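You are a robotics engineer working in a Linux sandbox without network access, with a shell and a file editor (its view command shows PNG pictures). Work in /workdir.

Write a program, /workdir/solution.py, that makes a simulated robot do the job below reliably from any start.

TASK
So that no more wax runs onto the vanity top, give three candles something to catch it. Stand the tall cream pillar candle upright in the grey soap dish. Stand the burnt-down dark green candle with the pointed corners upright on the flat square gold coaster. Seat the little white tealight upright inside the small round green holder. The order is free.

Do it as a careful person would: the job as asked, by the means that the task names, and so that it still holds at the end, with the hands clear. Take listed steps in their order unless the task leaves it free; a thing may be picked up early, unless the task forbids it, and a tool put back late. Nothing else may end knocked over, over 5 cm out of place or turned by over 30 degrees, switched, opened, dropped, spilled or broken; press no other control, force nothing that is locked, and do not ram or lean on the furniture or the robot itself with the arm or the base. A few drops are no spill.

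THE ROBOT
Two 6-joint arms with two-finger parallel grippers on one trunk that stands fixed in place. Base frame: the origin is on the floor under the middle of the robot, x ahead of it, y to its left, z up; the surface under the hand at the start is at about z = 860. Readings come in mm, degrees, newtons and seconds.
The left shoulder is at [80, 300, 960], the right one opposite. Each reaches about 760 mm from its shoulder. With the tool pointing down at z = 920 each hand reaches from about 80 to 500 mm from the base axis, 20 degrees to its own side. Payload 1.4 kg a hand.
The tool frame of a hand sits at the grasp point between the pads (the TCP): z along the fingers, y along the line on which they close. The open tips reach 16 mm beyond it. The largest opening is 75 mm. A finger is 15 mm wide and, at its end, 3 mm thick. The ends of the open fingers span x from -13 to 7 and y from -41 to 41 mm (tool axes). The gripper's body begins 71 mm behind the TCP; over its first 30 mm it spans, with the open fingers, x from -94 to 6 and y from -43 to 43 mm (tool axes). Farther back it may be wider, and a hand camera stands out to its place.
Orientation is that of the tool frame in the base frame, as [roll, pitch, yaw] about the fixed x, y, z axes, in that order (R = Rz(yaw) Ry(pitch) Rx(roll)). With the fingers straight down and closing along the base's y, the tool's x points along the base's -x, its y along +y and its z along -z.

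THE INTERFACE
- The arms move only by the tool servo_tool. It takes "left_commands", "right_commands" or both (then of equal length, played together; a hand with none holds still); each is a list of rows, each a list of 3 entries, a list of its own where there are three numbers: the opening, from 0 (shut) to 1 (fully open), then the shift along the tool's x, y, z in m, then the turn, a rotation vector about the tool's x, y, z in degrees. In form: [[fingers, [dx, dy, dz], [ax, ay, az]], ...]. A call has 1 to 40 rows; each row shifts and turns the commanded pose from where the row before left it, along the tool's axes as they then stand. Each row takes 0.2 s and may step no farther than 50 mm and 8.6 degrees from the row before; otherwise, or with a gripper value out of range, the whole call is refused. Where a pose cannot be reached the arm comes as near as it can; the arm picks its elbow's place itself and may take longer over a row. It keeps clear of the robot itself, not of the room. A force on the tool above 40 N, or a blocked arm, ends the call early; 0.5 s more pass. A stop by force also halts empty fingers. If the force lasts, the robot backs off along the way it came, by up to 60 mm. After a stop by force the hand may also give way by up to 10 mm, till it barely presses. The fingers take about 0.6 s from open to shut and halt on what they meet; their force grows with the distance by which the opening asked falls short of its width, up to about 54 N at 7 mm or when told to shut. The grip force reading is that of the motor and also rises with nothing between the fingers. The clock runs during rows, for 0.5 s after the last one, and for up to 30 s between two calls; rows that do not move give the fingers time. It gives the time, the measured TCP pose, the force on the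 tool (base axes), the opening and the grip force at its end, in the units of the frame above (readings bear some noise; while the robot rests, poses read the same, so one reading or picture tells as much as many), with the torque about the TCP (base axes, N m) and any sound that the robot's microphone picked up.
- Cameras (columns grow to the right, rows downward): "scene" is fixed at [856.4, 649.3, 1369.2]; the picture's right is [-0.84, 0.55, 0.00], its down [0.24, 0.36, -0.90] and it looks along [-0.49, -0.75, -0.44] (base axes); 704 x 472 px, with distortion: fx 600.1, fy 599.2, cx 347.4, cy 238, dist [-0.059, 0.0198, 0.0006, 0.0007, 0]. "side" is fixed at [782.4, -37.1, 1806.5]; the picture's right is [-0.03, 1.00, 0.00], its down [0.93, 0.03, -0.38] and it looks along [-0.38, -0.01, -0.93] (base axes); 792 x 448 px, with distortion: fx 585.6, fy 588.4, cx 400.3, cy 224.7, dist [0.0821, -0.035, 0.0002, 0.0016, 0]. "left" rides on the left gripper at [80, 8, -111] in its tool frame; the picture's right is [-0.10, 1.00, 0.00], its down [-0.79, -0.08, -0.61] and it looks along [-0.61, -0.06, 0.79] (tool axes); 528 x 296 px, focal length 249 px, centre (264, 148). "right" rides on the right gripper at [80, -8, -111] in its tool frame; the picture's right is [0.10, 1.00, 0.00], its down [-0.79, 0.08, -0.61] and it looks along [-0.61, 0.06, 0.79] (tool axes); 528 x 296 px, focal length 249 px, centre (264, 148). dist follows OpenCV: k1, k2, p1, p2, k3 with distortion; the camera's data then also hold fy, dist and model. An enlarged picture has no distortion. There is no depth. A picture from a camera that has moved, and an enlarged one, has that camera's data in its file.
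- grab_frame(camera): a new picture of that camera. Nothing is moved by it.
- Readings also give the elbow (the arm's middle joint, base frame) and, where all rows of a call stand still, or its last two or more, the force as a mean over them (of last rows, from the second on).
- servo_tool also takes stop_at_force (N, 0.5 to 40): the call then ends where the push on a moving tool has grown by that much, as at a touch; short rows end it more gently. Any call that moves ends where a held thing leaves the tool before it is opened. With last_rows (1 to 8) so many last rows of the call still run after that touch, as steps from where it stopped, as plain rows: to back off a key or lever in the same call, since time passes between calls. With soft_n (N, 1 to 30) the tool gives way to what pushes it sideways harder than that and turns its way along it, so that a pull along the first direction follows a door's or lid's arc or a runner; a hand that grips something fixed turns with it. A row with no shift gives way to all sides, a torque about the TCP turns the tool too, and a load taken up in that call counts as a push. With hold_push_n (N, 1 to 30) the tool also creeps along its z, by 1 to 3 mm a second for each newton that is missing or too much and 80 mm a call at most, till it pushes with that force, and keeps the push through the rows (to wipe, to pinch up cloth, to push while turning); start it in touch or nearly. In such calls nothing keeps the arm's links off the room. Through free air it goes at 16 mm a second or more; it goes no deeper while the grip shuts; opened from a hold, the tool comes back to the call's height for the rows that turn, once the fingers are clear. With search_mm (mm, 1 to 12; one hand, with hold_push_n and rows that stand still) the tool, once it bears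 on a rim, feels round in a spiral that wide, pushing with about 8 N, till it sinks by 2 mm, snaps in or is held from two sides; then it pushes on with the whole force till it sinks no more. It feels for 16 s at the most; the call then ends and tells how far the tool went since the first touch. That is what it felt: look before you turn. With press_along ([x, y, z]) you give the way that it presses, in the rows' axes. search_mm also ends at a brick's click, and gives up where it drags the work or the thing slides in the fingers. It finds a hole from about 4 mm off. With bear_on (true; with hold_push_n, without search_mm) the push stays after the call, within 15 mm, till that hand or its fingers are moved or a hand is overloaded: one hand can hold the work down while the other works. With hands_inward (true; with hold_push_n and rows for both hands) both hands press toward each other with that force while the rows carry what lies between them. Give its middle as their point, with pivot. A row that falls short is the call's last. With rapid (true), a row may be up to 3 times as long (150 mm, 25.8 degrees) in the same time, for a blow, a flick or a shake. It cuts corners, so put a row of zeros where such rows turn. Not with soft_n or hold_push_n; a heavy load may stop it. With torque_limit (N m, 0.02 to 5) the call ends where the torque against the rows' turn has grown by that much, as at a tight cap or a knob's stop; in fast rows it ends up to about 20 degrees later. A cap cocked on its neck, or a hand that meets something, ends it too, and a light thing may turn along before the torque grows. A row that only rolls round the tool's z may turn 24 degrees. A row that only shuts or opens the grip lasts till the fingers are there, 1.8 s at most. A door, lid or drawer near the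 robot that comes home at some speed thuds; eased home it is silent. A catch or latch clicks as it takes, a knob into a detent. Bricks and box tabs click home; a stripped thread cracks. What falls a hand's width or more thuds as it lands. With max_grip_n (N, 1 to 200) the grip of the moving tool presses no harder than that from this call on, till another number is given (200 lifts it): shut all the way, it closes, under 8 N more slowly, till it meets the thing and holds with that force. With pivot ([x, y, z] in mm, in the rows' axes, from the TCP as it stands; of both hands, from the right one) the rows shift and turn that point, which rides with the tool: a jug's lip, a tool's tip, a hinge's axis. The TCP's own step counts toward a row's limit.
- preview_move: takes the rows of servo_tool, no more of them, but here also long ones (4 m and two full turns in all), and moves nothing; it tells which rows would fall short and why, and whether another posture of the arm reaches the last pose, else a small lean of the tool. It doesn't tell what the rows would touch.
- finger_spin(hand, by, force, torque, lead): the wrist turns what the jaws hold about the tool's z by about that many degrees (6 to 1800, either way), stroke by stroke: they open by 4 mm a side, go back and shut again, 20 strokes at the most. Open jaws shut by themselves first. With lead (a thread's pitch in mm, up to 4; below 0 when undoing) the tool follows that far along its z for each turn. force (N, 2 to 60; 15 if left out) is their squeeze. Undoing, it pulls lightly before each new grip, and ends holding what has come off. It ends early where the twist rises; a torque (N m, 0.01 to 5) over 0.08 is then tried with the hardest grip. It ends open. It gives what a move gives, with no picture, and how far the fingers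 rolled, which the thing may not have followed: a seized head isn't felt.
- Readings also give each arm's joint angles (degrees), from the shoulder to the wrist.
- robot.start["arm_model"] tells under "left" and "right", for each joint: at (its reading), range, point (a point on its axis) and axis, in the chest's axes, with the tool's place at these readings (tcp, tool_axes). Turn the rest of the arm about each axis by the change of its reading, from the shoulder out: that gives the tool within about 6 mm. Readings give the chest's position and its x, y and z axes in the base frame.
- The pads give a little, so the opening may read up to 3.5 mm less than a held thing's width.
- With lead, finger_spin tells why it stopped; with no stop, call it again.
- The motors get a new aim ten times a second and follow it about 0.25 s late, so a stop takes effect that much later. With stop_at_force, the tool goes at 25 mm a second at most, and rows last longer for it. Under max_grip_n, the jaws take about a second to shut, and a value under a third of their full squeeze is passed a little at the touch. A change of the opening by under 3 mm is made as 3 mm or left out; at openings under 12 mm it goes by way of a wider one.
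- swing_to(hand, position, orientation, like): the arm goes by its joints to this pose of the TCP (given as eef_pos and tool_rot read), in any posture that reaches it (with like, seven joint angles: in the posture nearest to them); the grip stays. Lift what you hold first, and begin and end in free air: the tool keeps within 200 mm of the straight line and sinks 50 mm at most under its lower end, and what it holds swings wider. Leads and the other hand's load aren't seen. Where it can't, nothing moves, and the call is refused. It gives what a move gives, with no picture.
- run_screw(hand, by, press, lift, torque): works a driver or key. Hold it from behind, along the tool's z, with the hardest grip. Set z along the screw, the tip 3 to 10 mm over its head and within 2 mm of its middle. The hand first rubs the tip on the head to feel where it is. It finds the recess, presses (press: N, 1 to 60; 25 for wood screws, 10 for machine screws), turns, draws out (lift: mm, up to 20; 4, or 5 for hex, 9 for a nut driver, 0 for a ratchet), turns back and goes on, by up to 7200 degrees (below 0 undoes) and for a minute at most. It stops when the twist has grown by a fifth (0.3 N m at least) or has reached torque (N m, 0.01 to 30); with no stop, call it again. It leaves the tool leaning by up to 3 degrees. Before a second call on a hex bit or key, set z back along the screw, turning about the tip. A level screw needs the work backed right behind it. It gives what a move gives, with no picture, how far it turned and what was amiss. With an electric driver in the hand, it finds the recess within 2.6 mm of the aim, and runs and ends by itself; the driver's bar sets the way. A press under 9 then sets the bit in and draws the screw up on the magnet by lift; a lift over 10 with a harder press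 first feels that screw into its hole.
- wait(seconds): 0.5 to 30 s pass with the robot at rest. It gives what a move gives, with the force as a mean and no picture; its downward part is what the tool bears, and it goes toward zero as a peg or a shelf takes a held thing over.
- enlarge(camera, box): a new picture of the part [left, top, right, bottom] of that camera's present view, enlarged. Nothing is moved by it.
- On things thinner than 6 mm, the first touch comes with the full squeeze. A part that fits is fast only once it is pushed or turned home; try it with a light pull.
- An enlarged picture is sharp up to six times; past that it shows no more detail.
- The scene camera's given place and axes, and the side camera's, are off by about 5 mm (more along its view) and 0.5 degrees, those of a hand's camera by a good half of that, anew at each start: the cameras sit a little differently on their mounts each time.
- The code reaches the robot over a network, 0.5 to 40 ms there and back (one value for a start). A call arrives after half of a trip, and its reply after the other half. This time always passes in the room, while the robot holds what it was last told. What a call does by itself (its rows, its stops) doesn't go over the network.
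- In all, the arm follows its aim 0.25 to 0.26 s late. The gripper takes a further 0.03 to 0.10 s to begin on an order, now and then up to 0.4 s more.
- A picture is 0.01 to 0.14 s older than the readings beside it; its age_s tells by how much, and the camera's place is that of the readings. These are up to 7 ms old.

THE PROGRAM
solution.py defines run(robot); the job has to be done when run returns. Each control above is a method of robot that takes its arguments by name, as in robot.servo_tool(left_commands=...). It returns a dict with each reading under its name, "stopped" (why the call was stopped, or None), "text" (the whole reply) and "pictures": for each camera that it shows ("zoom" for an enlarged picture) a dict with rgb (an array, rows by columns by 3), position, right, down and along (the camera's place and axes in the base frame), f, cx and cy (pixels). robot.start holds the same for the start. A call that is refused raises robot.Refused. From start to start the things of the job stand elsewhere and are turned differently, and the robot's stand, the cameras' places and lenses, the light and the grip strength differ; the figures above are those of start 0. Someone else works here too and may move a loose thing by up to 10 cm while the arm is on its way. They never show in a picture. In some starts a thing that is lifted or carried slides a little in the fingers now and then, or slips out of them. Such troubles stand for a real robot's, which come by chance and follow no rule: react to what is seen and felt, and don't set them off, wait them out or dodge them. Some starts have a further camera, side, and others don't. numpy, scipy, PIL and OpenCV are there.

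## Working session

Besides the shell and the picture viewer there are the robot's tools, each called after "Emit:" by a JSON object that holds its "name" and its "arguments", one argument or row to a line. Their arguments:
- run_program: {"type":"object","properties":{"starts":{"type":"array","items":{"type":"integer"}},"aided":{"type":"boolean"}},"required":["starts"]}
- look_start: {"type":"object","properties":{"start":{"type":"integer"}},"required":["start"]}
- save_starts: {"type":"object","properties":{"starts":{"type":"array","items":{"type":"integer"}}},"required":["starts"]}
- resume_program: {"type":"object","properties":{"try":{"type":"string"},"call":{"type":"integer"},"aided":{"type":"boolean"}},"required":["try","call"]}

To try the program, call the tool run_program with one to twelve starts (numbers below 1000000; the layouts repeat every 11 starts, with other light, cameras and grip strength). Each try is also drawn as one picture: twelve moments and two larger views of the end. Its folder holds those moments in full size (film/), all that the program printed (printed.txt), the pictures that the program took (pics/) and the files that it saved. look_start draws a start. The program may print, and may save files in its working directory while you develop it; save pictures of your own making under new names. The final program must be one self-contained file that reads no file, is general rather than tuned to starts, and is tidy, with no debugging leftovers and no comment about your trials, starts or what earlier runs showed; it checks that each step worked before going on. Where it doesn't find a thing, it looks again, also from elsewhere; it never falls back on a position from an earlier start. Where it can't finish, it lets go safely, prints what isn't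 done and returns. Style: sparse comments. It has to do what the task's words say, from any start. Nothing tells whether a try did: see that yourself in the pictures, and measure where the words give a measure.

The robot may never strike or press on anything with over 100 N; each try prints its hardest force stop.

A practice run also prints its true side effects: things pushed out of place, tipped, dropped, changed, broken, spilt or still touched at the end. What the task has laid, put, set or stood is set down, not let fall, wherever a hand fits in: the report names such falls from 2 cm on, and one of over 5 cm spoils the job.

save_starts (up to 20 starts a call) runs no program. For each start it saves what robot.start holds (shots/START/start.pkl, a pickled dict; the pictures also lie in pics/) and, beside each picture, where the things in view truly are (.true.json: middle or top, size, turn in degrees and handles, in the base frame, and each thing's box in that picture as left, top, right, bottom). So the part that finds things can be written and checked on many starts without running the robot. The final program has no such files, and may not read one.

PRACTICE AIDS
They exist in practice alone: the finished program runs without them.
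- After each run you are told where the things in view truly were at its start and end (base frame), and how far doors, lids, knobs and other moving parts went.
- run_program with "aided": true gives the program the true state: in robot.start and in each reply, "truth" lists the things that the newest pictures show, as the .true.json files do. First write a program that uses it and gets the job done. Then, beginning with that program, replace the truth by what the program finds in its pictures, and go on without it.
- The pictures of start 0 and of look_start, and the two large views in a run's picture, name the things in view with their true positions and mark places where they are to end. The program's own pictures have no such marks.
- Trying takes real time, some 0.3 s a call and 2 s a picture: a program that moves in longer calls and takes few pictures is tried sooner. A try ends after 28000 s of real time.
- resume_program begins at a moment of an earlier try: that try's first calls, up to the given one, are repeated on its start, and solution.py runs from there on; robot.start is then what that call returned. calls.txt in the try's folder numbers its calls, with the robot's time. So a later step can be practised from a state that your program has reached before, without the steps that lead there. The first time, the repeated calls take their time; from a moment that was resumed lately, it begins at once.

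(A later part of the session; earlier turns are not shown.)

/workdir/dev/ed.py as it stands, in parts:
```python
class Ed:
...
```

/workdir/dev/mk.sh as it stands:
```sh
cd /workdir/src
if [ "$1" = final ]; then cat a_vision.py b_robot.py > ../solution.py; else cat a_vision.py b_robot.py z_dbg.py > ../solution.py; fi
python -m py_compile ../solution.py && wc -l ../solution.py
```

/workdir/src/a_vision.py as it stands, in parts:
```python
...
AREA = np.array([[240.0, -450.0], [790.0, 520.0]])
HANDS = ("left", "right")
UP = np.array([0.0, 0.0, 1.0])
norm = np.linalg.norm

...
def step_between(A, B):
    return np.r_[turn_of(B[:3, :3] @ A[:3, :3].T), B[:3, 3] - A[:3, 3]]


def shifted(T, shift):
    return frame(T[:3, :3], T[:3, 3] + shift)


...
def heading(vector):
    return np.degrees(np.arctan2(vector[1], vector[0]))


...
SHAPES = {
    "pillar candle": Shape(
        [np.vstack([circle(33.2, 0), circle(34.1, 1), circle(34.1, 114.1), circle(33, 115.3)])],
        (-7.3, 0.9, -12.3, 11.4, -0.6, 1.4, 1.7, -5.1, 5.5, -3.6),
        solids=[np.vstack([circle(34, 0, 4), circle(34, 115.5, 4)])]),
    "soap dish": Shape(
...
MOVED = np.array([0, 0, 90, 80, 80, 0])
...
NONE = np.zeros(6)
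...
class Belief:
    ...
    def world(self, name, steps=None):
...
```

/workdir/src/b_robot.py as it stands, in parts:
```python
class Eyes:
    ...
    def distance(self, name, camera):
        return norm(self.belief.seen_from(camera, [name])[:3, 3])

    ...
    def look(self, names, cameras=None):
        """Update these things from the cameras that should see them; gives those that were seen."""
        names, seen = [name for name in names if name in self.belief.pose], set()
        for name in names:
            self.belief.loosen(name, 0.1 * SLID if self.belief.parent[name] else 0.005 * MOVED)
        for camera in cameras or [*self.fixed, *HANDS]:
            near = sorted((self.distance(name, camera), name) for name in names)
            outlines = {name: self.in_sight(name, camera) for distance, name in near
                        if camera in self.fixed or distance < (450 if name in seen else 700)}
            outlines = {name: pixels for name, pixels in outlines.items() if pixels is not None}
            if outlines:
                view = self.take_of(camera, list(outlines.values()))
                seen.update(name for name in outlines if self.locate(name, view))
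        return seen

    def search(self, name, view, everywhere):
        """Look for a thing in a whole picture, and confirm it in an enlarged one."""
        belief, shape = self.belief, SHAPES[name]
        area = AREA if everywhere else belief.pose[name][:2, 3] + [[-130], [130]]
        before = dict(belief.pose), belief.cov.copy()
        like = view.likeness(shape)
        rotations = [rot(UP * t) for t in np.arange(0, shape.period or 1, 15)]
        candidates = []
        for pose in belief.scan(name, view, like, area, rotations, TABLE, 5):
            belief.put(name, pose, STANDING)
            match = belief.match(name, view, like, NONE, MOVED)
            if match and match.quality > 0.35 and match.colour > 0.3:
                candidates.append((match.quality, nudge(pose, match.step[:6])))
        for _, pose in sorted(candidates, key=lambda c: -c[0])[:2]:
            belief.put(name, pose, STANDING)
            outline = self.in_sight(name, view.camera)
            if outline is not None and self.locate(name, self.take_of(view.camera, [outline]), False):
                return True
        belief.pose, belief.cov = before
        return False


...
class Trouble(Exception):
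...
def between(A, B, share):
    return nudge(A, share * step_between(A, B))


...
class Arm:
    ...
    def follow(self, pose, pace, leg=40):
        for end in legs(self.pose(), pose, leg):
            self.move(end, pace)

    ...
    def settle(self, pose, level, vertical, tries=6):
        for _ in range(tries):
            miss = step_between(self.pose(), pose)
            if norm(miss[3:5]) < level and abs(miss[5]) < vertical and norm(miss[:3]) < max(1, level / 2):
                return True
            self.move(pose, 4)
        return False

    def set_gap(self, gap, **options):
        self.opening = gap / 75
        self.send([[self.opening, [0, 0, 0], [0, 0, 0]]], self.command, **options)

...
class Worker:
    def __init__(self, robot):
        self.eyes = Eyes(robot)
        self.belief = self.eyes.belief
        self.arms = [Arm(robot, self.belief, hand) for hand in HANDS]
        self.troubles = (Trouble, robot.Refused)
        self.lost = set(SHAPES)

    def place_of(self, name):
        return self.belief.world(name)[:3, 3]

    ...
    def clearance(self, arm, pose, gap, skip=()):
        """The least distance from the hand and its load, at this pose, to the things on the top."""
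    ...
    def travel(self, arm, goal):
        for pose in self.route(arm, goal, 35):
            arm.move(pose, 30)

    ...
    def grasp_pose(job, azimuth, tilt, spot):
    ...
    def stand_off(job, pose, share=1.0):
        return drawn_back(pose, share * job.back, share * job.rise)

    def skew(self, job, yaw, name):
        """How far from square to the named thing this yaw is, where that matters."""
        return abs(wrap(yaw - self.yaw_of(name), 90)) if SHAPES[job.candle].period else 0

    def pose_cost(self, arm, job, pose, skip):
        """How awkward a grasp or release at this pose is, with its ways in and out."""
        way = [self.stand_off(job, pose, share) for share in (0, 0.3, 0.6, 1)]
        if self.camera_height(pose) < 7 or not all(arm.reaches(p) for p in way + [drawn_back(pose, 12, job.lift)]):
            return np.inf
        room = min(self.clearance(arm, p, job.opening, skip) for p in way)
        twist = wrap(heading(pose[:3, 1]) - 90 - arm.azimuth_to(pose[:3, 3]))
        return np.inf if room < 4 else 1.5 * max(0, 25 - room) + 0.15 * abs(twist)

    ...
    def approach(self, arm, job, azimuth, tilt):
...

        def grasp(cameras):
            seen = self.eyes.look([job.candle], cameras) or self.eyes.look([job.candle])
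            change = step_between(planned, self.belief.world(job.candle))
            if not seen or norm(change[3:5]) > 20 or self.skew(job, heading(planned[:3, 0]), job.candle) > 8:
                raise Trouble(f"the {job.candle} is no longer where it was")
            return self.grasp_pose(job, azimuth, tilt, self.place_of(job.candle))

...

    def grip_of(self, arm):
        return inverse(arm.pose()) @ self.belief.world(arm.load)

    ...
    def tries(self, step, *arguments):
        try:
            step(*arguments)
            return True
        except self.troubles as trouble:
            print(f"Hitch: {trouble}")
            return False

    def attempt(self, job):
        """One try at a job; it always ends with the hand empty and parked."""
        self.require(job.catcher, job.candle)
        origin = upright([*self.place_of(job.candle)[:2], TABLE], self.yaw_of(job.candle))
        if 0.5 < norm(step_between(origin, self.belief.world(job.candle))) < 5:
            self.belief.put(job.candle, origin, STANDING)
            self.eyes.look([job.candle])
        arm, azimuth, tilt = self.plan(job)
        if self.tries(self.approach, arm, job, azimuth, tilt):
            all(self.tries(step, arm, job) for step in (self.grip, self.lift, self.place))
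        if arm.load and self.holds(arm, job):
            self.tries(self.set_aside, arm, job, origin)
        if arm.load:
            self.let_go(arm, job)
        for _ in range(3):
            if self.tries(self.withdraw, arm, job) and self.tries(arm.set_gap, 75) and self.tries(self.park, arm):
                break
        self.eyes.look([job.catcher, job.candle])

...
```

```bash
cd /workdir/dev; python - <<'EOF'
from ed import Ed
r=Ed('a_vision.py')
r('''HANDS = ("left", "right")
''','''HANDS = ("left", "right")
HAND_SIGHT = 520
''')
r=Ed('b_robot.py')
r("distance < (450 if name in seen else 700)}","distance < HAND_SIGHT - 70 * (name in seen)}")
r('''            match = belief.match(name, view, like, NONE, MOVED)
            if match and match.quality > 0.35 and match.colour > 0.3:
''','''            near = view.camera in self.fixed or self.distance(name, view.camera) < HAND_SIGHT
            match = near and belief.match(name, view, like, NONE, MOVED)
            if match and match.quality > 0.35 and match.colour > 0.3:
''')
r.between('''        def grasp(cameras):''','''    def grip_of(self, arm):''','''        def grasp(by_hand):
            seen = self.eyes.look([job.candle], [arm.hand])
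            # Only the hand's own camera tells where the fingers are relative to the candle.
            if not seen and self.eyes.look([job.candle]) and not by_hand:
                seen = True
            change = step_between(planned, self.belief.world(job.candle))
            if not seen or norm(change[3:5]) > 20 or self.skew(job, heading(planned[:3, 0]), job.candle) > 8:
                raise Trouble(f"the {arm.hand} hand doesn't see the {job.candle} where it was")
            return self.grasp_pose(job, azimuth, tilt, self.place_of(job.candle))

        pose = self.grasp_pose(job, azimuth, tilt, planned[:3, 3])
        self.tried.append((arm, pose))
        self.travel(arm, shifted(self.stand_off(job, pose), UP * 15))
        self.eyes.look(SHAPES, [*self.eyes.fixed, arm.hand])
        arm.set_gap(job.opening)
        for share in (1, 0.55, 0):
            pose = self.stand_off(job, grasp(share == 1), share)
            if self.clearance(arm, pose, job.opening, (job.candle,)) < 2:
                raise Trouble(f"something is in the way to the {job.candle}")
            arm.follow(pose, 8, 25)
            arm.settle(pose, 1.2, 3)
        arm.settle(grasp(False), 1.5, 2, 10)

''')
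r('''        self.lost = set(SHAPES)

''','''        self.lost = set(SHAPES)
        self.tried = []

''')
r('''        return np.inf if room < 4 else 1.5 * max(0, 25 - room) + 0.15 * abs(twist)''','''        repeats = sum(other is arm and norm(step_between(pose, old)) < 14 for other, old in self.tried)
        return np.inf if room < 4 else 1.5 * max(0, 25 - room) + 0.15 * abs(twist) + 25 * repeats''')
r('''        self.tried.append((arm, pose))
''','')
r('''        if self.tries(self.approach, arm, job, azimuth, tilt):
            all(self.tries(step, arm, job) for step in (self.grip, self.lift, self.place))
''','''        if self.tries(self.approach, arm, job, azimuth, tilt):
            all(self.tries(step, arm, job) for step in (self.grip, self.lift, self.place))
        else:
            self.tried.append((arm, self.grasp_pose(job, azimuth, tilt, origin[:3, 3])))
''')
r.s=r.s.replace('self.tried','self.failed');r('self.failed = []','self.failed = []')
EOF
bash mk.sh; python tr.py 014_start40 | cut -c1-130; python tr.py 014_start38 | cut -c1-130;
```

```text
1289 ../solution.py
36 # attempt pillar candle
37 # plan left -14.645733866242365 48
59  t37 c26 pillar scene q1.00 c1.00 k0.9 ok MOVED [642.5 53.8 860.1] yaw-5 lean0.2 d91.5 err [2.6 0.7 0.6] 
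62 # TROUBLE the pillar candle is no longer where it was
93 # attempt pillar candle
94 # plan left -22.88948413985757 51
230 # attempt green candle
231 # plan right 2.337064489959239 42
254  t161 c146 green right q0.92 c1.00 k0.9 ok HANDOFF [651.5 -80.2 859.9] yaw-1 lean0.1 d0.1 err [1.4 1.8 -0.1] H [-1.8 1.6 -2.1 
272  t169 c161 coaste right q1.00 c0.54 k0.8 ok HANDOFF [590.5 -219.5 859.7] yaw90 lean0.1 d0.2 err [0.5 0.5 -0.3] H [0.1 1.1 -2.4
334 # attempt tealight
335 # plan right 15.959971735756318 30
469 joints left [-0.4 -0.1 -0.1 -0.5 -1.1 -0.5]
470 joints right [0. 0.5 0. 0.3 -0.3 -1.2]
30  t16 c15 green side q0.56 c1.00 k0.8 FAIL MOVED [603.4 -33.7 860.] yaw-1 lean0.1 d0.0 err [3.4 -1.8 -0.] 
36 # attempt pillar candle
37 # plan left -14.238470611508838 39
168 # attempt green candle
169 # plan right 2.4967636867821845 36
177  t105 c107 pillar scene q0.69 c0.42 k0.8 FAIL MOVED [433.6 318.4 870.1] yaw17 lean0.1 d0.0 err [-2.3 -1.5 0.6] 
196  t117 c120 green right q0.89 c1.00 k0.9 ok HANDOFF [600.5 -29.8 859.8] yaw-1 lean0.1 d0.1 err [0.5 2.1 -0.2] H [-4.8 -1.1 8.3 
209  t118 c132 green right q0.85 c0.89 k0.9 ok MOVED [607.6 -28.7 870.2] yaw0 lean1.4 d13.3 err [5. 5.9 10.2] H [-4.8 -1.1 8.3 -3.
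214  t120 c135 green scene q0.74 c0.70 k0.7 FAIL HANDOFF [595.8 -30. 892.1] yaw0 lean0.9 d0.0 err [3.3 6.7 12.1] 
216  t122 c137 green left q0.93 c0.35 k0.9 ok HANDOFF [595.7 -30.4 891.8] yaw0 lean0.3 d0.4 err [3.6 6.6 10.8] H [-0. -1. 0.4 -6.3
221  t125 c140 coaste right q0.98 c0.57 k0.9 ok HANDOFF [541.9 -170.4 859.8] yaw0 lean0.1 d0.0 err [1.9 -0.4 -0.2] H [-3. 0.2 6.6 
226  t127 c144 coaste right q1.00 c0.53 k0.8 ok HANDOFF [541.9 -170.3 859.8] yaw0 lean0.1 d0.1 err [1.9 -0.3 -0.2] H [-2.7 -0.7 6.
289  t167 c177 holder left q0.99 c1.00 k1.0 ok HANDOFF [378.6 89.6 860.4] yaw-3 lean0.3 d0.0 err [0.6 0.5 0.4] H [0.1 -0.6 0.1 0. 
292 # attempt tealight
293 # plan left -30.11434307592624 15
302  t174 c180 holder side q0.69 c0.49 k1.0 FAIL MOVED [378.4 89.5 860.4] yaw-3 lean0.3 d0.0 err [0.5 0.5 0.4] 
436 joints left [-0.3 0.5 0.3 0.3 -0.5 -0.8]
437 joints right [-0.3 -0.2 -0.4 0. -1.5 4.3]
```

Emit:
{"name": "run_program", "arguments": {
  "starts": [35,34,44,45,46,47,48,49,50,51],
  "aided": true
}}

```text
start 35: the program ran to its end; ended at 282 s after 246 calls; force stops 0; side effects: none; picture: runs/015_start35/film.png
truly, at the start (base frame, mm): pillar candle middle [617.0, 147.0, 919.0], turned 16.0 degrees; soap dish middle [480.0, 365.0, 872.0], turned 75.0 degrees; burnt-down candle middle [600.0, 18.0, 892.0], turned -90.0 degrees; candle coaster middle [540.0, -120.0, 861.0], turned -90.0 degrees; tealight middle [476.0, -37.0, 868.0], turned 27.0 degrees; tealight holder top [462.0, 138.0, 868.0], turned 155.0 degrees; lighter safety slide middle [440.0, -384.0, 882.0], slid to 0.0 (shut 0.0, open 10.0); candle lighter middle [440.0, -454.0, 870.0], turned -90.0 degrees; lighter button middle [440.0, -434.0, 884.0], slid to -0.0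 (shut 0.0, open 5.0); plastic scraper middle [520.0, -385.0, 867.0], turned -90.0 degrees; tealight holder middle [462.0, 138.0, 873.0], turned 155.0 degrees; small dish middle [655.0, -245.0, 875.0], turned -90.0 degrees; corner cabinet drawer middle [650.0, -405.0, 737.0], slid to 0.0 (shut 0.0, open 615.0); candle snuffer middle [713.0, 240.0, 877.0], turned 88.0 degrees; hair dryer middle [716.0, -489.0, 883.0], turned -90.0 degrees; top vanity drawer middle [651.0, 130.0, 742.0], slid to 0.0 (shut 0.0, open 615.0)
truly, at the end (base frame, mm): pillar candle middle [479.0, 364.0, 929.0], turned 40.0 degrees; soap dish middle [480.0, 365.0, 872.0], turned 75.0 degrees; burnt-down candle middle [544.0, -122.0, 894.0], turned -89.0 degrees; candle coaster middle [540.0, -120.0, 861.0], turned -90.0 degrees; tealight middle [461.0, 137.0, 876.0], turned 45.0 degrees; tealight holder top [462.0, 138.0, 868.0], turned 155.0 degrees; lighter safety slide middle [440.0, -384.0, 882.0], slid to 0.0 (shut 0.0, open 10.0); lighter button middle [440.0, -434.0, 884.0], slid to -0.0 (shut 0.0, open 5.0); candle lighter middle [440.0, -454.0, 870.0], turned -90.0 degrees; tealight holder middle [462.0, 138.0, 873.0], turned 155.0 degrees; plastic scraper middle [520.0, -385.0, 867.0], turned -90.0 degrees; small dish middle [655.0, -245.0, 875.0], turned -90.0 degrees
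truly, parts that move: lighter safety slide slides from 0 (shut) to 10 (open) mm: 0 at the start, 0 to 0 on the way, 0 at the end; lighter button slides from 0 (shut) to 5 (open) mm: -0 at the start, -0 to -0 on the way, -0 at the end; corner cabinet drawer slides from 0 (shut) to 615 (open) mm: 0 at the start, 0 to 0 on the way, 0 at the end; top vanity drawer slides from 0 (shut) to 615 (open) mm: 0 at the start, 0 to 0 on the way, 0 at the end; cool shot button slides from 0 (shut) to 4 (open) mm: -0 at the start, -0 to -0 on the way, -0 at the end; hair dryer switch slides from 0 (shut) to 28 (open) mm: 0 at the start, 0 to 0 on the way, 0 at the end; candle warmer switch slides from 0 (shut) to 17 (open) mm: 0 at the start, 0 to 0 on the way, 0 at the end; soap pump slides from 0 (shut) to 9 (open) mm: -0 at the start, -0 to -0 on the way, -0 at the end
Done: the pillar candle onto the soap dish
Done: the green candle onto the coaster
Done: the tealight onto the holder
calls 246 pics 124 clock 276.6 cpu 86

start 34: the program ran to its end; ended at 274 s after 232 calls; force stops 0; side effects: none; picture: runs/015_start34/film.png
truly, at the start (base frame, mm): pillar candle middle [586.0, 113.0, 919.0], turned -100.0 degrees; soap dish middle [543.0, 306.0, 872.0], turned 87.0 degrees; burnt-down candle middle [600.0, -32.0, 892.0], turned -90.0 degrees; candle coaster middle [540.0, -170.0, 861.0], turned -90.0 degrees; tealight middle [500.0, -69.0, 868.0], turned 107.0 degrees; tealight holder top [493.0, 98.0, 868.0], turned -11.0 degrees; lighter safety slide middle [440.0, -434.0, 882.0], slid to 0.0 (shut 0.0, open 10.0); candle lighter middle [440.0, -504.0, 870.0], turned -90.0 degrees; plastic scraper middle [520.0, -435.0, 867.0], turned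 -90.0 degrees; lighter button middle [440.0, -484.0, 884.0], slid to -0.0 (shut 0.0, open 5.0); tealight holder middle [493.0, 98.0, 873.0], turned -11.0 degrees; small dish middle [655.0, -295.0, 875.0], turned -90.0 degrees; corner cabinet drawer middle [650.0, -455.0, 737.0], slid to 0.0 (shut 0.0, open 615.0); candle snuffer middle [713.0, 190.0, 877.0], turned 88.0 degrees; face cloth middle [468.0, 648.0, 863.0], its own corners [[375.0, 745.0, 863.0], [369.0, 561.0, 864.0], [555.0, 554.0, 863.0], [560.0, 738.0, 863.0]], 100% lying open; top vanity drawer middle [651.0, 80.0, 742.0], slid to 0.0 (shut 0.0, open 615.0)
truly, at the end (base frame, mm): pillar candle middle [544.0, 306.0, 929.0], turned -80.0 degrees; soap dish middle [543.0, 306.0, 872.0], turned 87.0 degrees; burnt-down candle middle [543.0, -172.0, 894.0], turned -89.0 degrees; candle coaster middle [540.0, -170.0, 861.0], turned -90.0 degrees; tealight middle [492.0, 99.0, 876.0], turned 121.0 degrees; tealight holder top [493.0, 98.0, 868.0], turned -11.0 degrees; lighter safety slide middle [440.0, -434.0, 882.0], slid to 0.0 (shut 0.0, open 10.0); candle lighter middle [440.0, -504.0, 870.0], turned -90.0 degrees; lighter button middle [440.0, -484.0, 884.0], slid to -0.0 (shut 0.0, open 5.0); plastic scraper middle [520.0, -435.0, 867.0], turned -90.0 degrees; tealight holder middle [493.0, 98.0, 873.0], turned -11.0 degrees; small dish middle [655.0, -295.0, 875.0], turned -90.0 degrees; face cloth middle [468.0, 648.0, 863.0], its own corners [[375.0, 745.0, 863.0], [369.0, 561.0, 864.0], [555.0, 554.0, 863.0], [560.0, 738.0, 863.0]], 100% lying open
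truly, parts that move: lighter safety slide slides from 0 (shut) to 10 (open) mm: 0 at the start, 0 to 0 on the way, 0 at the end; lighter button slides from 0 (shut) to 5 (open) mm: -0 at the start, -0 to -0 on the way, -0 at the end; corner cabinet drawer slides from 0 (shut) to 615 (open) mm: 0 at the start, 0 to 0 on the way, 0 at the end; top vanity drawer slides from 0 (shut) to 615 (open) mm: 0 at the start, 0 to 0 on the way, 0 at the end; spray bottle trigger turns from 0 (shut) to 20 (open) degrees: -0 at the start, -0 to -0 on the way, -0 at the end; toothbrush button slides from 0 (shut) to 2 (open) mm: -0 at the start, -0 to -0 on the way, -0 at the end; soap pump slides from 0 (shut) to 9 (open) mm: -0 at the start, -0 to -0 on the way, -0 at the end; second vanity drawer slides from 0 (shut) to 615 (open) mm: 0 at the start, 0 to 0 on the way, 0 at the end
side camera dropped
Done: the pillar candle onto the soap dish
Done: the green candle onto the coaster
Done: the tealight onto the holder
calls 232 pics 107 clock 272.4 cpu 81

start 44: the program ran to its end; ended at 237 s after 208 calls; force stops 0; side effects: none; picture: runs/015_start44/film.png
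truly, at the start (base frame, mm): pillar candle middle [652.0, 69.0, 919.0], turned 171.0 degrees; soap dish middle [525.0, 165.0, 872.0], turned 53.0 degrees; burnt-down candle middle [650.0, -132.0, 892.0], turned -90.0 degrees; candle coaster middle [590.0, -270.0, 861.0], turned -90.0 degrees; tealight middle [470.0, -287.0, 868.0], turned 102.0 degrees; tealight holder top [552.0, -81.0, 868.0], turned 137.0 degrees; lighter safety slide middle [490.0, -534.0, 882.0], slid to 0.0 (shut 0.0, open 10.0); tealight holder middle [552.0, -81.0, 873.0], turned 137.0 degrees; face cloth middle [518.0, 548.0, 863.0], its own corners [[425.0, 645.0, 863.0], [419.0, 461.0, 864.0], [605.0, 454.0, 863.0], [610.0, 638.0, 863.0]], 100% lying open; candle lighter middle [490.0, -604.0, 870.0], turned -90.0 degrees; plastic scraper middle [570.0, -535.0, 867.0], turned -90.0 degrees; lighter button middle [490.0, -584.0, 884.0], slid to -0.0 (shut 0.0, open 5.0); small dish middle [705.0, -395.0, 875.0], turned -90.0 degrees; corner cabinet drawer middle [700.0, -555.0, 737.0], slid to 0.0 (shut 0.0, open 615.0); candle snuffer middle [763.0, 90.0, 877.0], turned 88.0 degrees; sponge middle [830.0, 250.0, 876.0]
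truly, at the end (base frame, mm): pillar candle middle [526.0, 163.0, 929.0], turned 172.0 degrees; soap dish middle [525.0, 165.0, 872.0], turned 53.0 degrees; burnt-down candle middle [591.0, -270.0, 894.0], turned -90.0 degrees; candle coaster middle [590.0, -270.0, 861.0], turned -90.0 degrees; tealight middle [552.0, -83.0, 876.0], turned 123.0 degrees; tealight holder top [552.0, -81.0, 868.0], turned 137.0 degrees; lighter safety slide middle [490.0, -534.0, 882.0], slid to 0.0 (shut 0.0, open 10.0); candle lighter middle [490.0, -604.0, 870.0], turned -90.0 degrees; face cloth middle [518.0, 548.0, 863.0], its own corners [[425.0, 645.0, 863.0], [419.0, 461.0, 864.0], [605.0, 454.0, 863.0], [610.0, 638.0, 863.0]], 100% lying open; lighter button middle [490.0, -584.0, 884.0], slid to -0.0 (shut 0.0, open 5.0); plastic scraper middle [570.0, -535.0, 867.0], turned -90.0 degrees; tealight holder middle [552.0, -81.0, 873.0], turned 137.0 degrees
truly, parts that move: lighter safety slide slides from 0 (shut) to 10 (open) mm: 0 at the start, 0 to 0 on the way, 0 at the end; lighter button slides from 0 (shut) to 5 (open) mm: -0 at the start, -0 to -0 on the way, -0 at the end; corner cabinet drawer slides from 0 (shut) to 615 (open) mm: 0 at the start, 0 to 0 on the way, 0 at the end; top vanity drawer slides from 0 (shut) to 615 (open) mm: 0 at the start, 0 to 0 on the way, 0 at the end; second vanity drawer slides from 0 (shut) to 615 (open) mm: 0 at the start, 0 to 0 on the way, 0 at the end; spray bottle trigger turns from 0 (shut) to 20 (open) degrees: -0 at the start, -0 to -0 on the way, -0 at the end; candle warmer switch slides from 0 (shut) to 17 (open) mm: 0 at the start, 0 to 0 on the way, 0 at the end; soap pump slides from 0 (shut) to 9 (open) mm: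 -0 at the start, -0 to -0 on the way, -0 at the end
side camera dropped
Done: the pillar candle onto the soap dish
Done: the green candle onto the coaster
Done: the tealight onto the holder
calls 208 pics 96 clock 236.6 cpu 57

start 45: the program ran to its end; ended at 285 s after 238 calls; force stops 0; side effects: none; picture: runs/015_start45/film.png
truly, at the start (base frame, mm): pillar candle middle [586.0, 113.0, 919.0], turned -100.0 degrees; soap dish middle [543.0, 306.0, 872.0], turned 87.0 degrees; burnt-down candle middle [600.0, -32.0, 892.0], turned -90.0 degrees; candle coaster middle [540.0, -170.0, 861.0], turned -90.0 degrees; tealight middle [500.0, -69.0, 868.0], turned 107.0 degrees; tealight holder top [493.0, 98.0, 868.0], turned -11.0 degrees; lighter safety slide middle [440.0, -434.0, 882.0], slid to 0.0 (shut 0.0, open 10.0); candle lighter middle [440.0, -504.0, 870.0], turned -90.0 degrees; plastic scraper middle [520.0, -435.0, 867.0], turned -90.0 degrees; tealight holder middle [493.0, 98.0, 873.0], turned -11.0 degrees; small dish middle [655.0, -295.0, 875.0], turned -90.0 degrees; corner cabinet drawer middle [650.0, -455.0, 737.0], slid to 0.0 (shut 0.0, open 615.0); candle snuffer middle [713.0, 190.0, 877.0], turned 88.0 degrees; face cloth middle [468.0, 648.0, 863.0], its own corners [[375.0, 745.0, 863.0], [369.0, 561.0, 864.0], [555.0, 554.0, 863.0], [560.0, 738.0, 863.0]], 100% lying open; top vanity drawer middle [651.0, 80.0, 742.0], slid to 0.0 (shut 0.0, open 615.0); hair dryer middle [716.0, -539.0, 883.0], turned -90.0 degrees
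truly, at the end (base frame, mm): pillar candle middle [545.0, 305.0, 929.0], turned -80.0 degrees; soap dish middle [543.0, 306.0, 872.0], turned 87.0 degrees; burnt-down candle middle [543.0, -172.0, 894.0], turned -89.0 degrees; candle coaster middle [540.0, -170.0, 861.0], turned -90.0 degrees; tealight middle [492.0, 99.0, 876.0], turned 128.0 degrees; tealight holder top [493.0, 98.0, 868.0], turned -10.0 degrees; lighter safety slide middle [440.0, -434.0, 882.0], slid to 0.0 (shut 0.0, open 10.0); candle lighter middle [440.0, -504.0, 870.0], turned -90.0 degrees; lighter button middle [440.0, -484.0, 884.0], slid to -0.0 (shut 0.0, open 5.0); plastic scraper middle [520.0, -435.0, 867.0], turned -90.0 degrees; tealight holder middle [493.0, 98.0, 873.0], turned -10.0 degrees; small dish middle [655.0, -295.0, 875.0], turned -90.0 degrees; face cloth middle [468.0, 648.0, 863.0], its own corners [[375.0, 745.0, 863.0], [369.0, 561.0, 864.0], [555.0, 554.0, 863.0], [560.0, 738.0, 863.0]], 100% lying open
truly, parts that move: lighter safety slide slides from 0 (shut) to 10 (open) mm: 0 at the start, 0 to 0 on the way, 0 at the end; corner cabinet drawer slides from 0 (shut) to 615 (open) mm: 0 at the start, 0 to 0 on the way, 0 at the end; top vanity drawer slides from 0 (shut) to 615 (open) mm: 0 at the start, 0 to 0 on the way, 0 at the end; spray bottle trigger turns from 0 (shut) to 20 (open) degrees: -0 at the start, -0 to -0 on the way, -0 at the end; soap pump slides from 0 (shut) to 9 (open) mm: -0 at the start, -0 to -0 on the way, -0 at the end; second vanity drawer slides from 0 (shut) to 615 (open) mm: 0 at the start, 0 to 0 on the way, 0 at the end; lighter button slides from 0 (shut) to 5 (open) mm: -0 at the start, -0 to -0 on the way, -0 at the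 end
side camera dropped
Hitch: the left hand doesn't see the tealight where it was
Done: the pillar candle onto the soap dish
Done: the green candle onto the coaster
Done: the tealight onto the holder
calls 238 pics 114 clock 282.1 cpu 84

start 46: the program ran to its end; ended at 286 s after 281 calls; force stops 0; side effects: none; picture: runs/015_start46/film.png
truly, at the start (base frame, mm): pillar candle middle [617.0, 147.0, 919.0], turned 16.0 degrees; soap dish middle [480.0, 365.0, 872.0], turned 75.0 degrees; burnt-down candle middle [600.0, 18.0, 892.0], turned -90.0 degrees; candle coaster middle [540.0, -120.0, 861.0], turned -90.0 degrees; tealight middle [476.0, -37.0, 868.0], turned 27.0 degrees; tealight holder top [462.0, 138.0, 868.0], turned 155.0 degrees; candle lighter middle [440.0, -454.0, 870.0], turned -90.0 degrees; lighter button middle [440.0, -434.0, 884.0], slid to -0.0 (shut 0.0, open 5.0); plastic scraper middle [520.0, -385.0, 867.0], turned -90.0 degrees; tealight holder middle [462.0, 138.0, 873.0], turned 155.0 degrees; small dish middle [655.0, -245.0, 875.0], turned -90.0 degrees; corner cabinet drawer middle [650.0, -405.0, 737.0], slid to 0.0 (shut 0.0, open 615.0); candle snuffer middle [713.0, 240.0, 877.0], turned 88.0 degrees; hair dryer middle [716.0, -489.0, 883.0], turned -90.0 degrees; top vanity drawer middle [651.0, 130.0, 742.0], slid to 0.0 (shut 0.0, open 615.0); cool shot button middle [701.0, -508.0, 887.0], slid to -0.0 (shut 0.0, open 4.0)
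truly, at the end (base frame, mm): pillar candle middle [482.0, 365.0, 929.0], turned 38.0 degrees; soap dish middle [480.0, 365.0, 872.0], turned 75.0 degrees; burnt-down candle middle [542.0, -120.0, 894.0], turned -90.0 degrees; candle coaster middle [540.0, -120.0, 861.0], turned -90.0 degrees; tealight middle [460.0, 137.0, 876.0], turned 46.0 degrees; tealight holder top [462.0, 138.0, 868.0], turned 155.0 degrees; lighter safety slide middle [440.0, -384.0, 882.0], slid to 0.0 (shut 0.0, open 10.0); lighter button middle [440.0, -434.0, 884.0], slid to -0.0 (shut 0.0, open 5.0); candle lighter middle [440.0, -454.0, 870.0], turned -90.0 degrees; plastic scraper middle [520.0, -385.0, 867.0], turned -90.0 degrees; tealight holder middle [462.0, 138.0, 873.0], turned 155.0 degrees; vanity light switch middle [150.0, -685.0, 1175.0], turned to 25.0 degrees (shut -25.0, open 25.0); small dish middle [655.0, -245.0, 875.0], turned -90.0 degrees
truly, parts that move: lighter button slides from 0 (shut) to 5 (open) mm: -0 at the start, -0 to -0 on the way, -0 at the end; corner cabinet drawer slides from 0 (shut) to 615 (open) mm: 0 at the start, 0 to 0 on the way, 0 at the end; top vanity drawer slides from 0 (shut) to 615 (open) mm: 0 at the start, 0 to 0 on the way, 0 at the end; cool shot button slides from 0 (shut) to 4 (open) mm: -0 at the start, -0 to -0 on the way, -0 at the end; hair dryer switch slides from 0 (shut) to 28 (open) mm: 0 at the start, 0 to 0 on the way, 0 at the end; vanity light switch turns from -25 (shut) to 25 (open) degrees: 25 at the start, 25 to 25 on the way, 25 at the end; lighter safety slide slides from 0 (shut) to 10 (open) mm: 0 at the start, 0 to 0 on the way, 0 at the end; soap pump slides from 0 (shut) to 9 (open) mm: -0 at the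 start, -0 to -0 on the way, -0 at the end
Done: the pillar candle onto the soap dish
Done: the green candle onto the coaster
Done: the tealight onto the holder
calls 281 pics 154 clock 281.7 cpu 87

start 47: the program ran to its end; ended at 280 s after 260 calls; force stops 0; side effects: none; picture: runs/015_start47/film.png
truly, at the start (base frame, mm): pillar candle middle [617.0, 230.0, 919.0], turned 68.0 degrees; soap dish middle [412.0, 340.0, 872.0], turned 60.0 degrees; burnt-down candle middle [600.0, 18.0, 892.0], turned -90.0 degrees; candle coaster middle [540.0, -120.0, 861.0], turned -90.0 degrees; tealight middle [433.0, 9.0, 868.0], turned -47.0 degrees; tealight holder top [410.0, 114.0, 868.0], turned -121.0 degrees; candle lighter middle [440.0, -454.0, 870.0], turned -90.0 degrees; lighter button middle [440.0, -434.0, 884.0], slid to -0.0 (shut 0.0, open 5.0); plastic scraper middle [520.0, -385.0, 867.0], turned -90.0 degrees; tealight holder middle [410.0, 114.0, 873.0], turned -121.0 degrees; small dish middle [655.0, -245.0, 875.0], turned -90.0 degrees; corner cabinet drawer middle [650.0, -405.0, 737.0], slid to 0.0 (shut 0.0, open 615.0); hair dryer middle [716.0, -489.0, 883.0], turned -90.0 degrees; cool shot button middle [701.0, -508.0, 887.0], slid to -0.0 (shut 0.0, open 4.0); bath oil bottle middle [789.0, -241.0, 919.0], turned -125.0 degrees; bath oil cap middle [789.0, -241.0, 975.0], turned -125.0 degrees
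truly, at the end (base frame, mm): pillar candle middle [412.0, 340.0, 929.0], turned 81.0 degrees; soap dish middle [412.0, 340.0, 872.0], turned 60.0 degrees; burnt-down candle middle [543.0, -120.0, 894.0], turned -88.0 degrees; candle coaster middle [540.0, -120.0, 861.0], turned -90.0 degrees; tealight middle [408.0, 114.0, 876.0], turned -41.0 degrees; tealight holder top [410.0, 114.0, 868.0], turned -121.0 degrees; lighter button middle [440.0, -434.0, 884.0], slid to -0.0 (shut 0.0, open 5.0); candle lighter middle [440.0, -454.0, 870.0], turned -90.0 degrees; plastic scraper middle [520.0, -385.0, 867.0], turned -90.0 degrees; tealight holder middle [410.0, 114.0, 873.0], turned -121.0 degrees; vanity light switch middle [150.0, -685.0, 1175.0], turned to 25.0 degrees (shut -25.0, open 25.0); small dish middle [655.0, -245.0, 875.0], turned -90.0 degrees; hair dryer middle [716.0, -489.0, 883.0], turned -90.0 degrees
truly, parts that move: lighter button slides from 0 (shut) to 5 (open) mm: -0 at the start, -0 to -0 on the way, -0 at the end; corner cabinet drawer slides from 0 (shut) to 615 (open) mm: 0 at the start, 0 to 0 on the way, 0 at the end; cool shot button slides from 0 (shut) to 4 (open) mm: -0 at the start, -0 to -0 on the way, -0 at the end; vanity light switch turns from -25 (shut) to 25 (open) degrees: 25 at the start, 25 to 25 on the way, 25 at the end; top vanity drawer slides from 0 (shut) to 615 (open) mm: 0 at the start, 0 to 0 on the way, 0 at the end; spray bottle trigger turns from 0 (shut) to 20 (open) degrees: -0 at the start, -0 to -0 on the way, -0 at the end; soap pump slides from 0 (shut) to 9 (open) mm: -0 at the start, -0 to -0 on the way, -0 at the end; second vanity drawer slides from 0 (shut) to 615 (open) mm: 0 at the start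, 0 to 0 on the way, 0 at the end
side camera dropped
Hitch: the left hand doesn't see the tealight where it was
Done: the pillar candle onto the soap dish
Done: the green candle onto the coaster
Done: the tealight onto the holder
calls 260 pics 139 clock 276.5 cpu 86

start 48: the program ran to its end; ended at 264 s after 230 calls; force stops 0; side effects: none; picture: runs/015_start48/film.png
truly, at the start (base frame, mm): pillar candle middle [683.0, 252.0, 919.0], turned 4.0 degrees; soap dish middle [555.0, 312.0, 872.0], turned -101.0 degrees; burnt-down candle middle [650.0, -32.0, 892.0], turned -90.0 degrees; candle coaster middle [590.0, -170.0, 861.0], turned -90.0 degrees; tealight middle [498.0, -106.0, 868.0], turned -24.0 degrees; tealight holder top [512.0, 16.0, 868.0], turned 90.0 degrees; lighter safety slide middle [490.0, -434.0, 882.0], slid to 0.0 (shut 0.0, open 10.0); candle lighter middle [490.0, -504.0, 870.0], turned -90.0 degrees; lighter button middle [490.0, -484.0, 884.0], slid to -0.0 (shut 0.0, open 5.0); plastic scraper middle [570.0, -435.0, 867.0], turned -90.0 degrees; tealight holder middle [512.0, 16.0, 873.0], turned 90.0 degrees; small dish middle [705.0, -295.0, 875.0], turned -90.0 degrees; face cloth middle [518.0, 648.0, 863.0], its own corners [[425.0, 745.0, 863.0], [419.0, 561.0, 864.0], [605.0, 554.0, 863.0], [610.0, 738.0, 863.0]], 100% lying open; corner cabinet drawer middle [700.0, -455.0, 737.0], slid to 0.0 (shut 0.0, open 615.0); candle snuffer middle [763.0, 190.0, 877.0], turned 88.0 degrees; top vanity drawer middle [701.0, 80.0, 742.0], slid to 0.0 (shut 0.0, open 615.0)
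truly, at the end (base frame, mm): pillar candle middle [557.0, 313.0, 929.0], turned 27.0 degrees; soap dish middle [555.0, 312.0, 872.0], turned -101.0 degrees; burnt-down candle middle [591.0, -171.0, 894.0], turned -90.0 degrees; candle coaster middle [590.0, -170.0, 861.0], turned -90.0 degrees; tealight middle [512.0, 17.0, 876.0], turned -10.0 degrees; tealight holder top [512.0, 16.0, 868.0], turned 90.0 degrees; lighter safety slide middle [490.0, -434.0, 882.0], slid to 0.0 (shut 0.0, open 10.0); candle lighter middle [490.0, -504.0, 870.0], turned -90.0 degrees; lighter button middle [490.0, -484.0, 884.0], slid to -0.0 (shut 0.0, open 5.0); plastic scraper middle [570.0, -435.0, 867.0], turned -90.0 degrees; tealight holder middle [512.0, 16.0, 873.0], turned 90.0 degrees; face cloth middle [518.0, 648.0, 863.0], its own corners [[425.0, 745.0, 863.0], [419.0, 561.0, 864.0], [605.0, 554.0, 863.0], [610.0, 738.0, 863.0]], 100% lying open; vanity light switch middle [200.0, -735.0, 1175.0], turned to 25.0 degrees (shut -25.0, open 25.0)
truly, parts that move: lighter safety slide slides from 0 (shut) to 10 (open) mm: 0 at the start, 0 to 0 on the way, 0 at the end; lighter button slides from 0 (shut) to 5 (open) mm: -0 at the start, -0 to -0 on the way, -0 at the end; corner cabinet drawer slides from 0 (shut) to 615 (open) mm: 0 at the start, 0 to 0 on the way, 0 at the end; top vanity drawer slides from 0 (shut) to 615 (open) mm: 0 at the start, 0 to 0 on the way, 0 at the end; cool shot button slides from 0 (shut) to 4 (open) mm: -0 at the start, -0 to -0 on the way, -0 at the end; vanity light switch turns from -25 (shut) to 25 (open) degrees: 25 at the start, 25 to 25 on the way, 25 at the end; soap pump slides from 0 (shut) to 9 (open) mm: -0 at the start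, -0 to -0 on the way, -0 at the end; second vanity drawer slides from 0 (shut) to 615 (open) mm: 0 at the start, 0 to 0 on the way, 0 at the end
side camera dropped
Hitch: the left hand doesn't see the pillar candle where it was
Done: the pillar candle onto the soap dish
Done: the green candle onto the coaster
Done: the tealight onto the holder
calls 230 pics 112 clock 262.3 cpu 69

start 49: the program ran to its end; ended at 315 s after 279 calls; force stops 0; side effects: none; picture: runs/015_start49/film.png
truly, at the start (base frame, mm): pillar candle middle [625.0, 158.0, 919.0], turned -75.0 degrees; soap dish middle [434.0, 319.0, 872.0], turned -9.0 degrees; burnt-down candle middle [600.0, -32.0, 892.0], turned -90.0 degrees; candle coaster middle [540.0, -170.0, 861.0], turned -90.0 degrees; tealight middle [457.0, 69.0, 868.0], turned -150.0 degrees; tealight holder top [378.0, 89.0, 868.0], turned -174.0 degrees; lighter safety slide middle [440.0, -434.0, 882.0], slid to 0.0 (shut 0.0, open 10.0); candle lighter middle [440.0, -504.0, 870.0], turned -90.0 degrees; plastic scraper middle [520.0, -435.0, 867.0], turned -90.0 degrees; lighter button middle [440.0, -484.0, 884.0], slid to -0.0 (shut 0.0, open 5.0); tealight holder middle [378.0, 89.0, 873.0], turned -174.0 degrees; small dish middle [655.0, -295.0, 875.0], turned -90.0 degrees; corner cabinet drawer middle [650.0, -455.0, 737.0], slid to 0.0 (shut 0.0, open 615.0); hair dryer middle [716.0, -539.0, 883.0], turned -90.0 degrees; face cloth middle [468.0, 648.0, 863.0], its own corners [[375.0, 745.0, 863.0], [369.0, 561.0, 864.0], [555.0, 554.0, 863.0], [560.0, 738.0, 863.0]], 100% lying open; bath oil bottle middle [789.0, -291.0, 919.0], turned -125.0 degrees
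truly, at the end (base frame, mm): pillar candle middle [435.0, 318.0, 929.0], turned -61.0 degrees; soap dish middle [434.0, 319.0, 872.0], turned -9.0 degrees; burnt-down candle middle [542.0, -170.0, 894.0], turned -89.0 degrees; candle coaster middle [540.0, -170.0, 861.0], turned -90.0 degrees; tealight middle [378.0, 90.0, 876.0], turned -154.0 degrees; tealight holder top [378.0, 89.0, 868.0], turned -174.0 degrees; lighter safety slide middle [440.0, -434.0, 882.0], slid to 0.0 (shut 0.0, open 10.0); candle lighter middle [440.0, -504.0, 870.0], turned -90.0 degrees; lighter button middle [440.0, -484.0, 884.0], slid to -0.0 (shut 0.0, open 5.0); plastic scraper middle [520.0, -435.0, 867.0], turned -90.0 degrees; tealight holder middle [378.0, 89.0, 873.0], turned -174.0 degrees; small dish middle [655.0, -295.0, 875.0], turned -90.0 degrees; face cloth middle [468.0, 648.0, 863.0], its own corners [[375.0, 745.0, 863.0], [369.0, 561.0, 864.0], [555.0, 554.0, 863.0], [560.0, 738.0, 863.0]], 100% lying open; vanity light switch middle [150.0, -735.0, 1175.0], turned to 25.0 degrees (shut -25.0, open 25.0)
truly, parts that move: lighter safety slide slides from 0 (shut) to 10 (open) mm: 0 at the start, 0 to 0 on the way, 0 at the end; lighter button slides from 0 (shut) to 5 (open) mm: -0 at the start, -0 to -0 on the way, -0 at the end; corner cabinet drawer slides from 0 (shut) to 615 (open) mm: 0 at the start, 0 to 0 on the way, 0 at the end; cool shot button slides from 0 (shut) to 4 (open) mm: -0 at the start, -0 to -0 on the way, -0 at the end; vanity light switch turns from -25 (shut) to 25 (open) degrees: 25 at the start, 25 to 25 on the way, 25 at the end; top vanity drawer slides from 0 (shut) to 615 (open) mm: 0 at the start, 0 to 0 on the way, 0 at the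 end; soap pump slides from 0 (shut) to 9 (open) mm: -0 at the start, -0 to -0 on the way, -0 at the end; second vanity drawer slides from 0 (shut) to 615 (open) mm: 0 at the start, 0 to 0 on the way, 0 at the end
Done: the pillar candle onto the soap dish
Done: the green candle onto the coaster
Done: the tealight onto the holder
calls 279 pics 142 clock 309.7 cpu 103

start 50: the program ran to its end; ended at 248 s after 224 calls; force stops 0; side effects: none; picture: runs/015_start50/film.png
truly, at the start (base frame, mm): pillar candle middle [589.0, 153.0, 919.0], turned -69.0 degrees; soap dish middle [458.0, 224.0, 872.0], turned -176.0 degrees; burnt-down candle middle [600.0, -32.0, 892.0], turned -90.0 degrees; candle coaster middle [540.0, -170.0, 861.0], turned -90.0 degrees; tealight middle [413.0, -188.0, 868.0], turned 28.0 degrees; tealight holder top [403.0, 22.0, 868.0], turned -78.0 degrees; lighter safety slide middle [440.0, -434.0, 882.0], slid to 0.0 (shut 0.0, open 10.0); candle lighter middle [440.0, -504.0, 870.0], turned -90.0 degrees; plastic scraper middle [520.0, -435.0, 867.0], turned -90.0 degrees; small dish middle [655.0, -295.0, 875.0], turned -90.0 degrees; tealight holder middle [403.0, 22.0, 873.0], turned -78.0 degrees; corner cabinet drawer middle [650.0, -455.0, 737.0], slid to 0.0 (shut 0.0, open 615.0); hair dryer middle [716.0, -539.0, 883.0], turned -90.0 degrees; face cloth middle [468.0, 648.0, 863.0], its own corners [[375.0, 745.0, 863.0], [369.0, 561.0, 864.0], [555.0, 554.0, 863.0], [560.0, 738.0, 863.0]], 100% lying open; bath oil bottle middle [789.0, -291.0, 919.0], turned -125.0 degrees; cool shot button middle [701.0, -558.0, 887.0], slid to -0.0 (shut 0.0, open 4.0)
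truly, at the end (base frame, mm): pillar candle middle [459.0, 225.0, 929.0], turned -66.0 degrees; soap dish middle [458.0, 224.0, 872.0], turned -176.0 degrees; burnt-down candle middle [542.0, -170.0, 894.0], turned -90.0 degrees; candle coaster middle [540.0, -170.0, 861.0], turned -90.0 degrees; tealight middle [402.0, 22.0, 876.0], turned 52.0 degrees; tealight holder top [403.0, 22.0, 868.0], turned -78.0 degrees; candle lighter middle [440.0, -504.0, 870.0], turned -90.0 degrees; lighter button middle [440.0, -484.0, 884.0], slid to -0.0 (shut 0.0, open 5.0); plastic scraper middle [520.0, -435.0, 867.0], turned -90.0 degrees; tealight holder middle [403.0, 22.0, 873.0], turned -78.0 degrees; small dish middle [655.0, -295.0, 875.0], turned -90.0 degrees; face cloth middle [468.0, 648.0, 863.0], its own corners [[375.0, 745.0, 863.0], [369.0, 561.0, 864.0], [555.0, 554.0, 863.0], [560.0, 738.0, 863.0]], 100% lying open
truly, parts that move: lighter safety slide slides from 0 (shut) to 10 (open) mm: 0 at the start, 0 to 0 on the way, 0 at the end; corner cabinet drawer slides from 0 (shut) to 615 (open) mm: 0 at the start, 0 to 0 on the way, 0 at the end; cool shot button slides from 0 (shut) to 4 (open) mm: -0 at the start, -0 to -0 on the way, -0 at the end; soap pump slides from 0 (shut) to 9 (open) mm: -0 at the start, -0 to -0 on the way, -0 at the end; lighter button slides from 0 (shut) to 5 (open) mm: -0 at the start, -0 to -0 on the way, -0 at the end; top vanity drawer slides from 0 (shut) to 615 (open) mm: 0 at the start, 0 to 0 on the way, 0 at the end; second vanity drawer slides from 0 (shut) to 615 (open) mm: 0 at the start, 0 to 0 on the way, 0 at the end
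side camera dropped
Done: the pillar candle onto the soap dish
Done: the green candle onto the coaster
Done: the tealight onto the holder
calls 224 pics 116 clock 246.8 cpu 68

start 51: the program ran to its end; ended at 220 s after 193 calls; force stops 0; side effects: none; picture: runs/015_start51/film.png
truly, at the start (base frame, mm): pillar candle middle [652.0, 143.0, 919.0], turned 12.0 degrees; soap dish middle [457.0, 234.0, 872.0], turned 97.0 degrees; burnt-down candle middle [650.0, -82.0, 892.0], turned -90.0 degrees; candle coaster middle [590.0, -220.0, 861.0], turned -90.0 degrees; tealight middle [500.0, -175.0, 868.0], turned 36.0 degrees; tealight holder top [481.0, 77.0, 868.0], turned 166.0 degrees; lighter safety slide middle [490.0, -484.0, 882.0], slid to 0.0 (shut 0.0, open 10.0); candle lighter middle [490.0, -554.0, 870.0], turned -90.0 degrees; plastic scraper middle [570.0, -485.0, 867.0], turned -90.0 degrees; lighter button middle [490.0, -534.0, 884.0], slid to -0.0 (shut 0.0, open 5.0); tealight holder middle [481.0, 77.0, 873.0], turned 166.0 degrees; small dish middle [705.0, -345.0, 875.0], turned -90.0 degrees; face cloth middle [518.0, 598.0, 863.0], its own corners [[425.0, 695.0, 863.0], [419.0, 511.0, 864.0], [605.0, 504.0, 863.0], [610.0, 688.0, 863.0]], 100% lying open; corner cabinet drawer middle [700.0, -505.0, 737.0], slid to 0.0 (shut 0.0, open 615.0); hair dryer middle [766.0, -589.0, 883.0], turned -90.0 degrees; bath oil bottle middle [839.0, -341.0, 919.0], turned -125.0 degrees
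truly, at the end (base frame, mm): pillar candle middle [459.0, 234.0, 929.0], turned 19.0 degrees; soap dish middle [457.0, 234.0, 872.0], turned 97.0 degrees; burnt-down candle middle [726.0, -49.0, 892.0], turned -85.0 degrees; candle coaster middle [590.0, -220.0, 861.0], turned -90.0 degrees; tealight middle [482.0, 78.0, 876.0], turned 63.0 degrees; tealight holder top [481.0, 77.0, 868.0], turned 166.0 degrees; candle lighter middle [490.0, -554.0, 870.0], turned -90.0 degrees; lighter button middle [490.0, -534.0, 884.0], slid to -0.0 (shut 0.0, open 5.0); tealight holder middle [481.0, 77.0, 873.0], turned 166.0 degrees; plastic scraper middle [570.0, -485.0, 867.0], turned -90.0 degrees; face cloth middle [518.0, 598.0, 863.0], its own corners [[425.0, 695.0, 863.0], [419.0, 511.0, 864.0], [605.0, 504.0, 863.0], [610.0, 688.0, 863.0]], 100% lying open
truly, parts that move: lighter safety slide slides from 0 (shut) to 10 (open) mm: 0 at the start, 0 to 0 on the way, 0 at the end; lighter button slides from 0 (shut) to 5 (open) mm: -0 at the start, -0 to -0 on the way, -0 at the end; corner cabinet drawer slides from 0 (shut) to 615 (open) mm: 0 at the start, 0 to 0 on the way, 0 at the end; top vanity drawer slides from 0 (shut) to 615 (open) mm: 0 at the start, 0 to 0 on the way, 0 at the end; spray bottle trigger turns from 0 (shut) to 20 (open) degrees: -0 at the start, -0 to -0 on the way, -0 at the end; soap pump slides from 0 (shut) to 9 (open) mm: -0 at the start, -0 to -0 on the way, -0 at the end; second vanity drawer slides from 0 (shut) to 615 (open) mm: 0 at the start, 0 to 0 on the way, 0 at the end
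Hitch: the right hand doesn't see the green candle where it was
Hitch: no hand has room and reach for the green candle
Hitch: no hand has room and reach for the green candle
Hitch: no hand has room and reach for the green candle
Hitch: no hand has room and reach for the green candle
Hitch: no hand has room and reach for the green candle
Done: the pillar candle onto the soap dish
NOT done: the green candle onto the coaster
Done: the tealight onto the holder
calls 193 pics 106 clock 214.9 cpu 73
```

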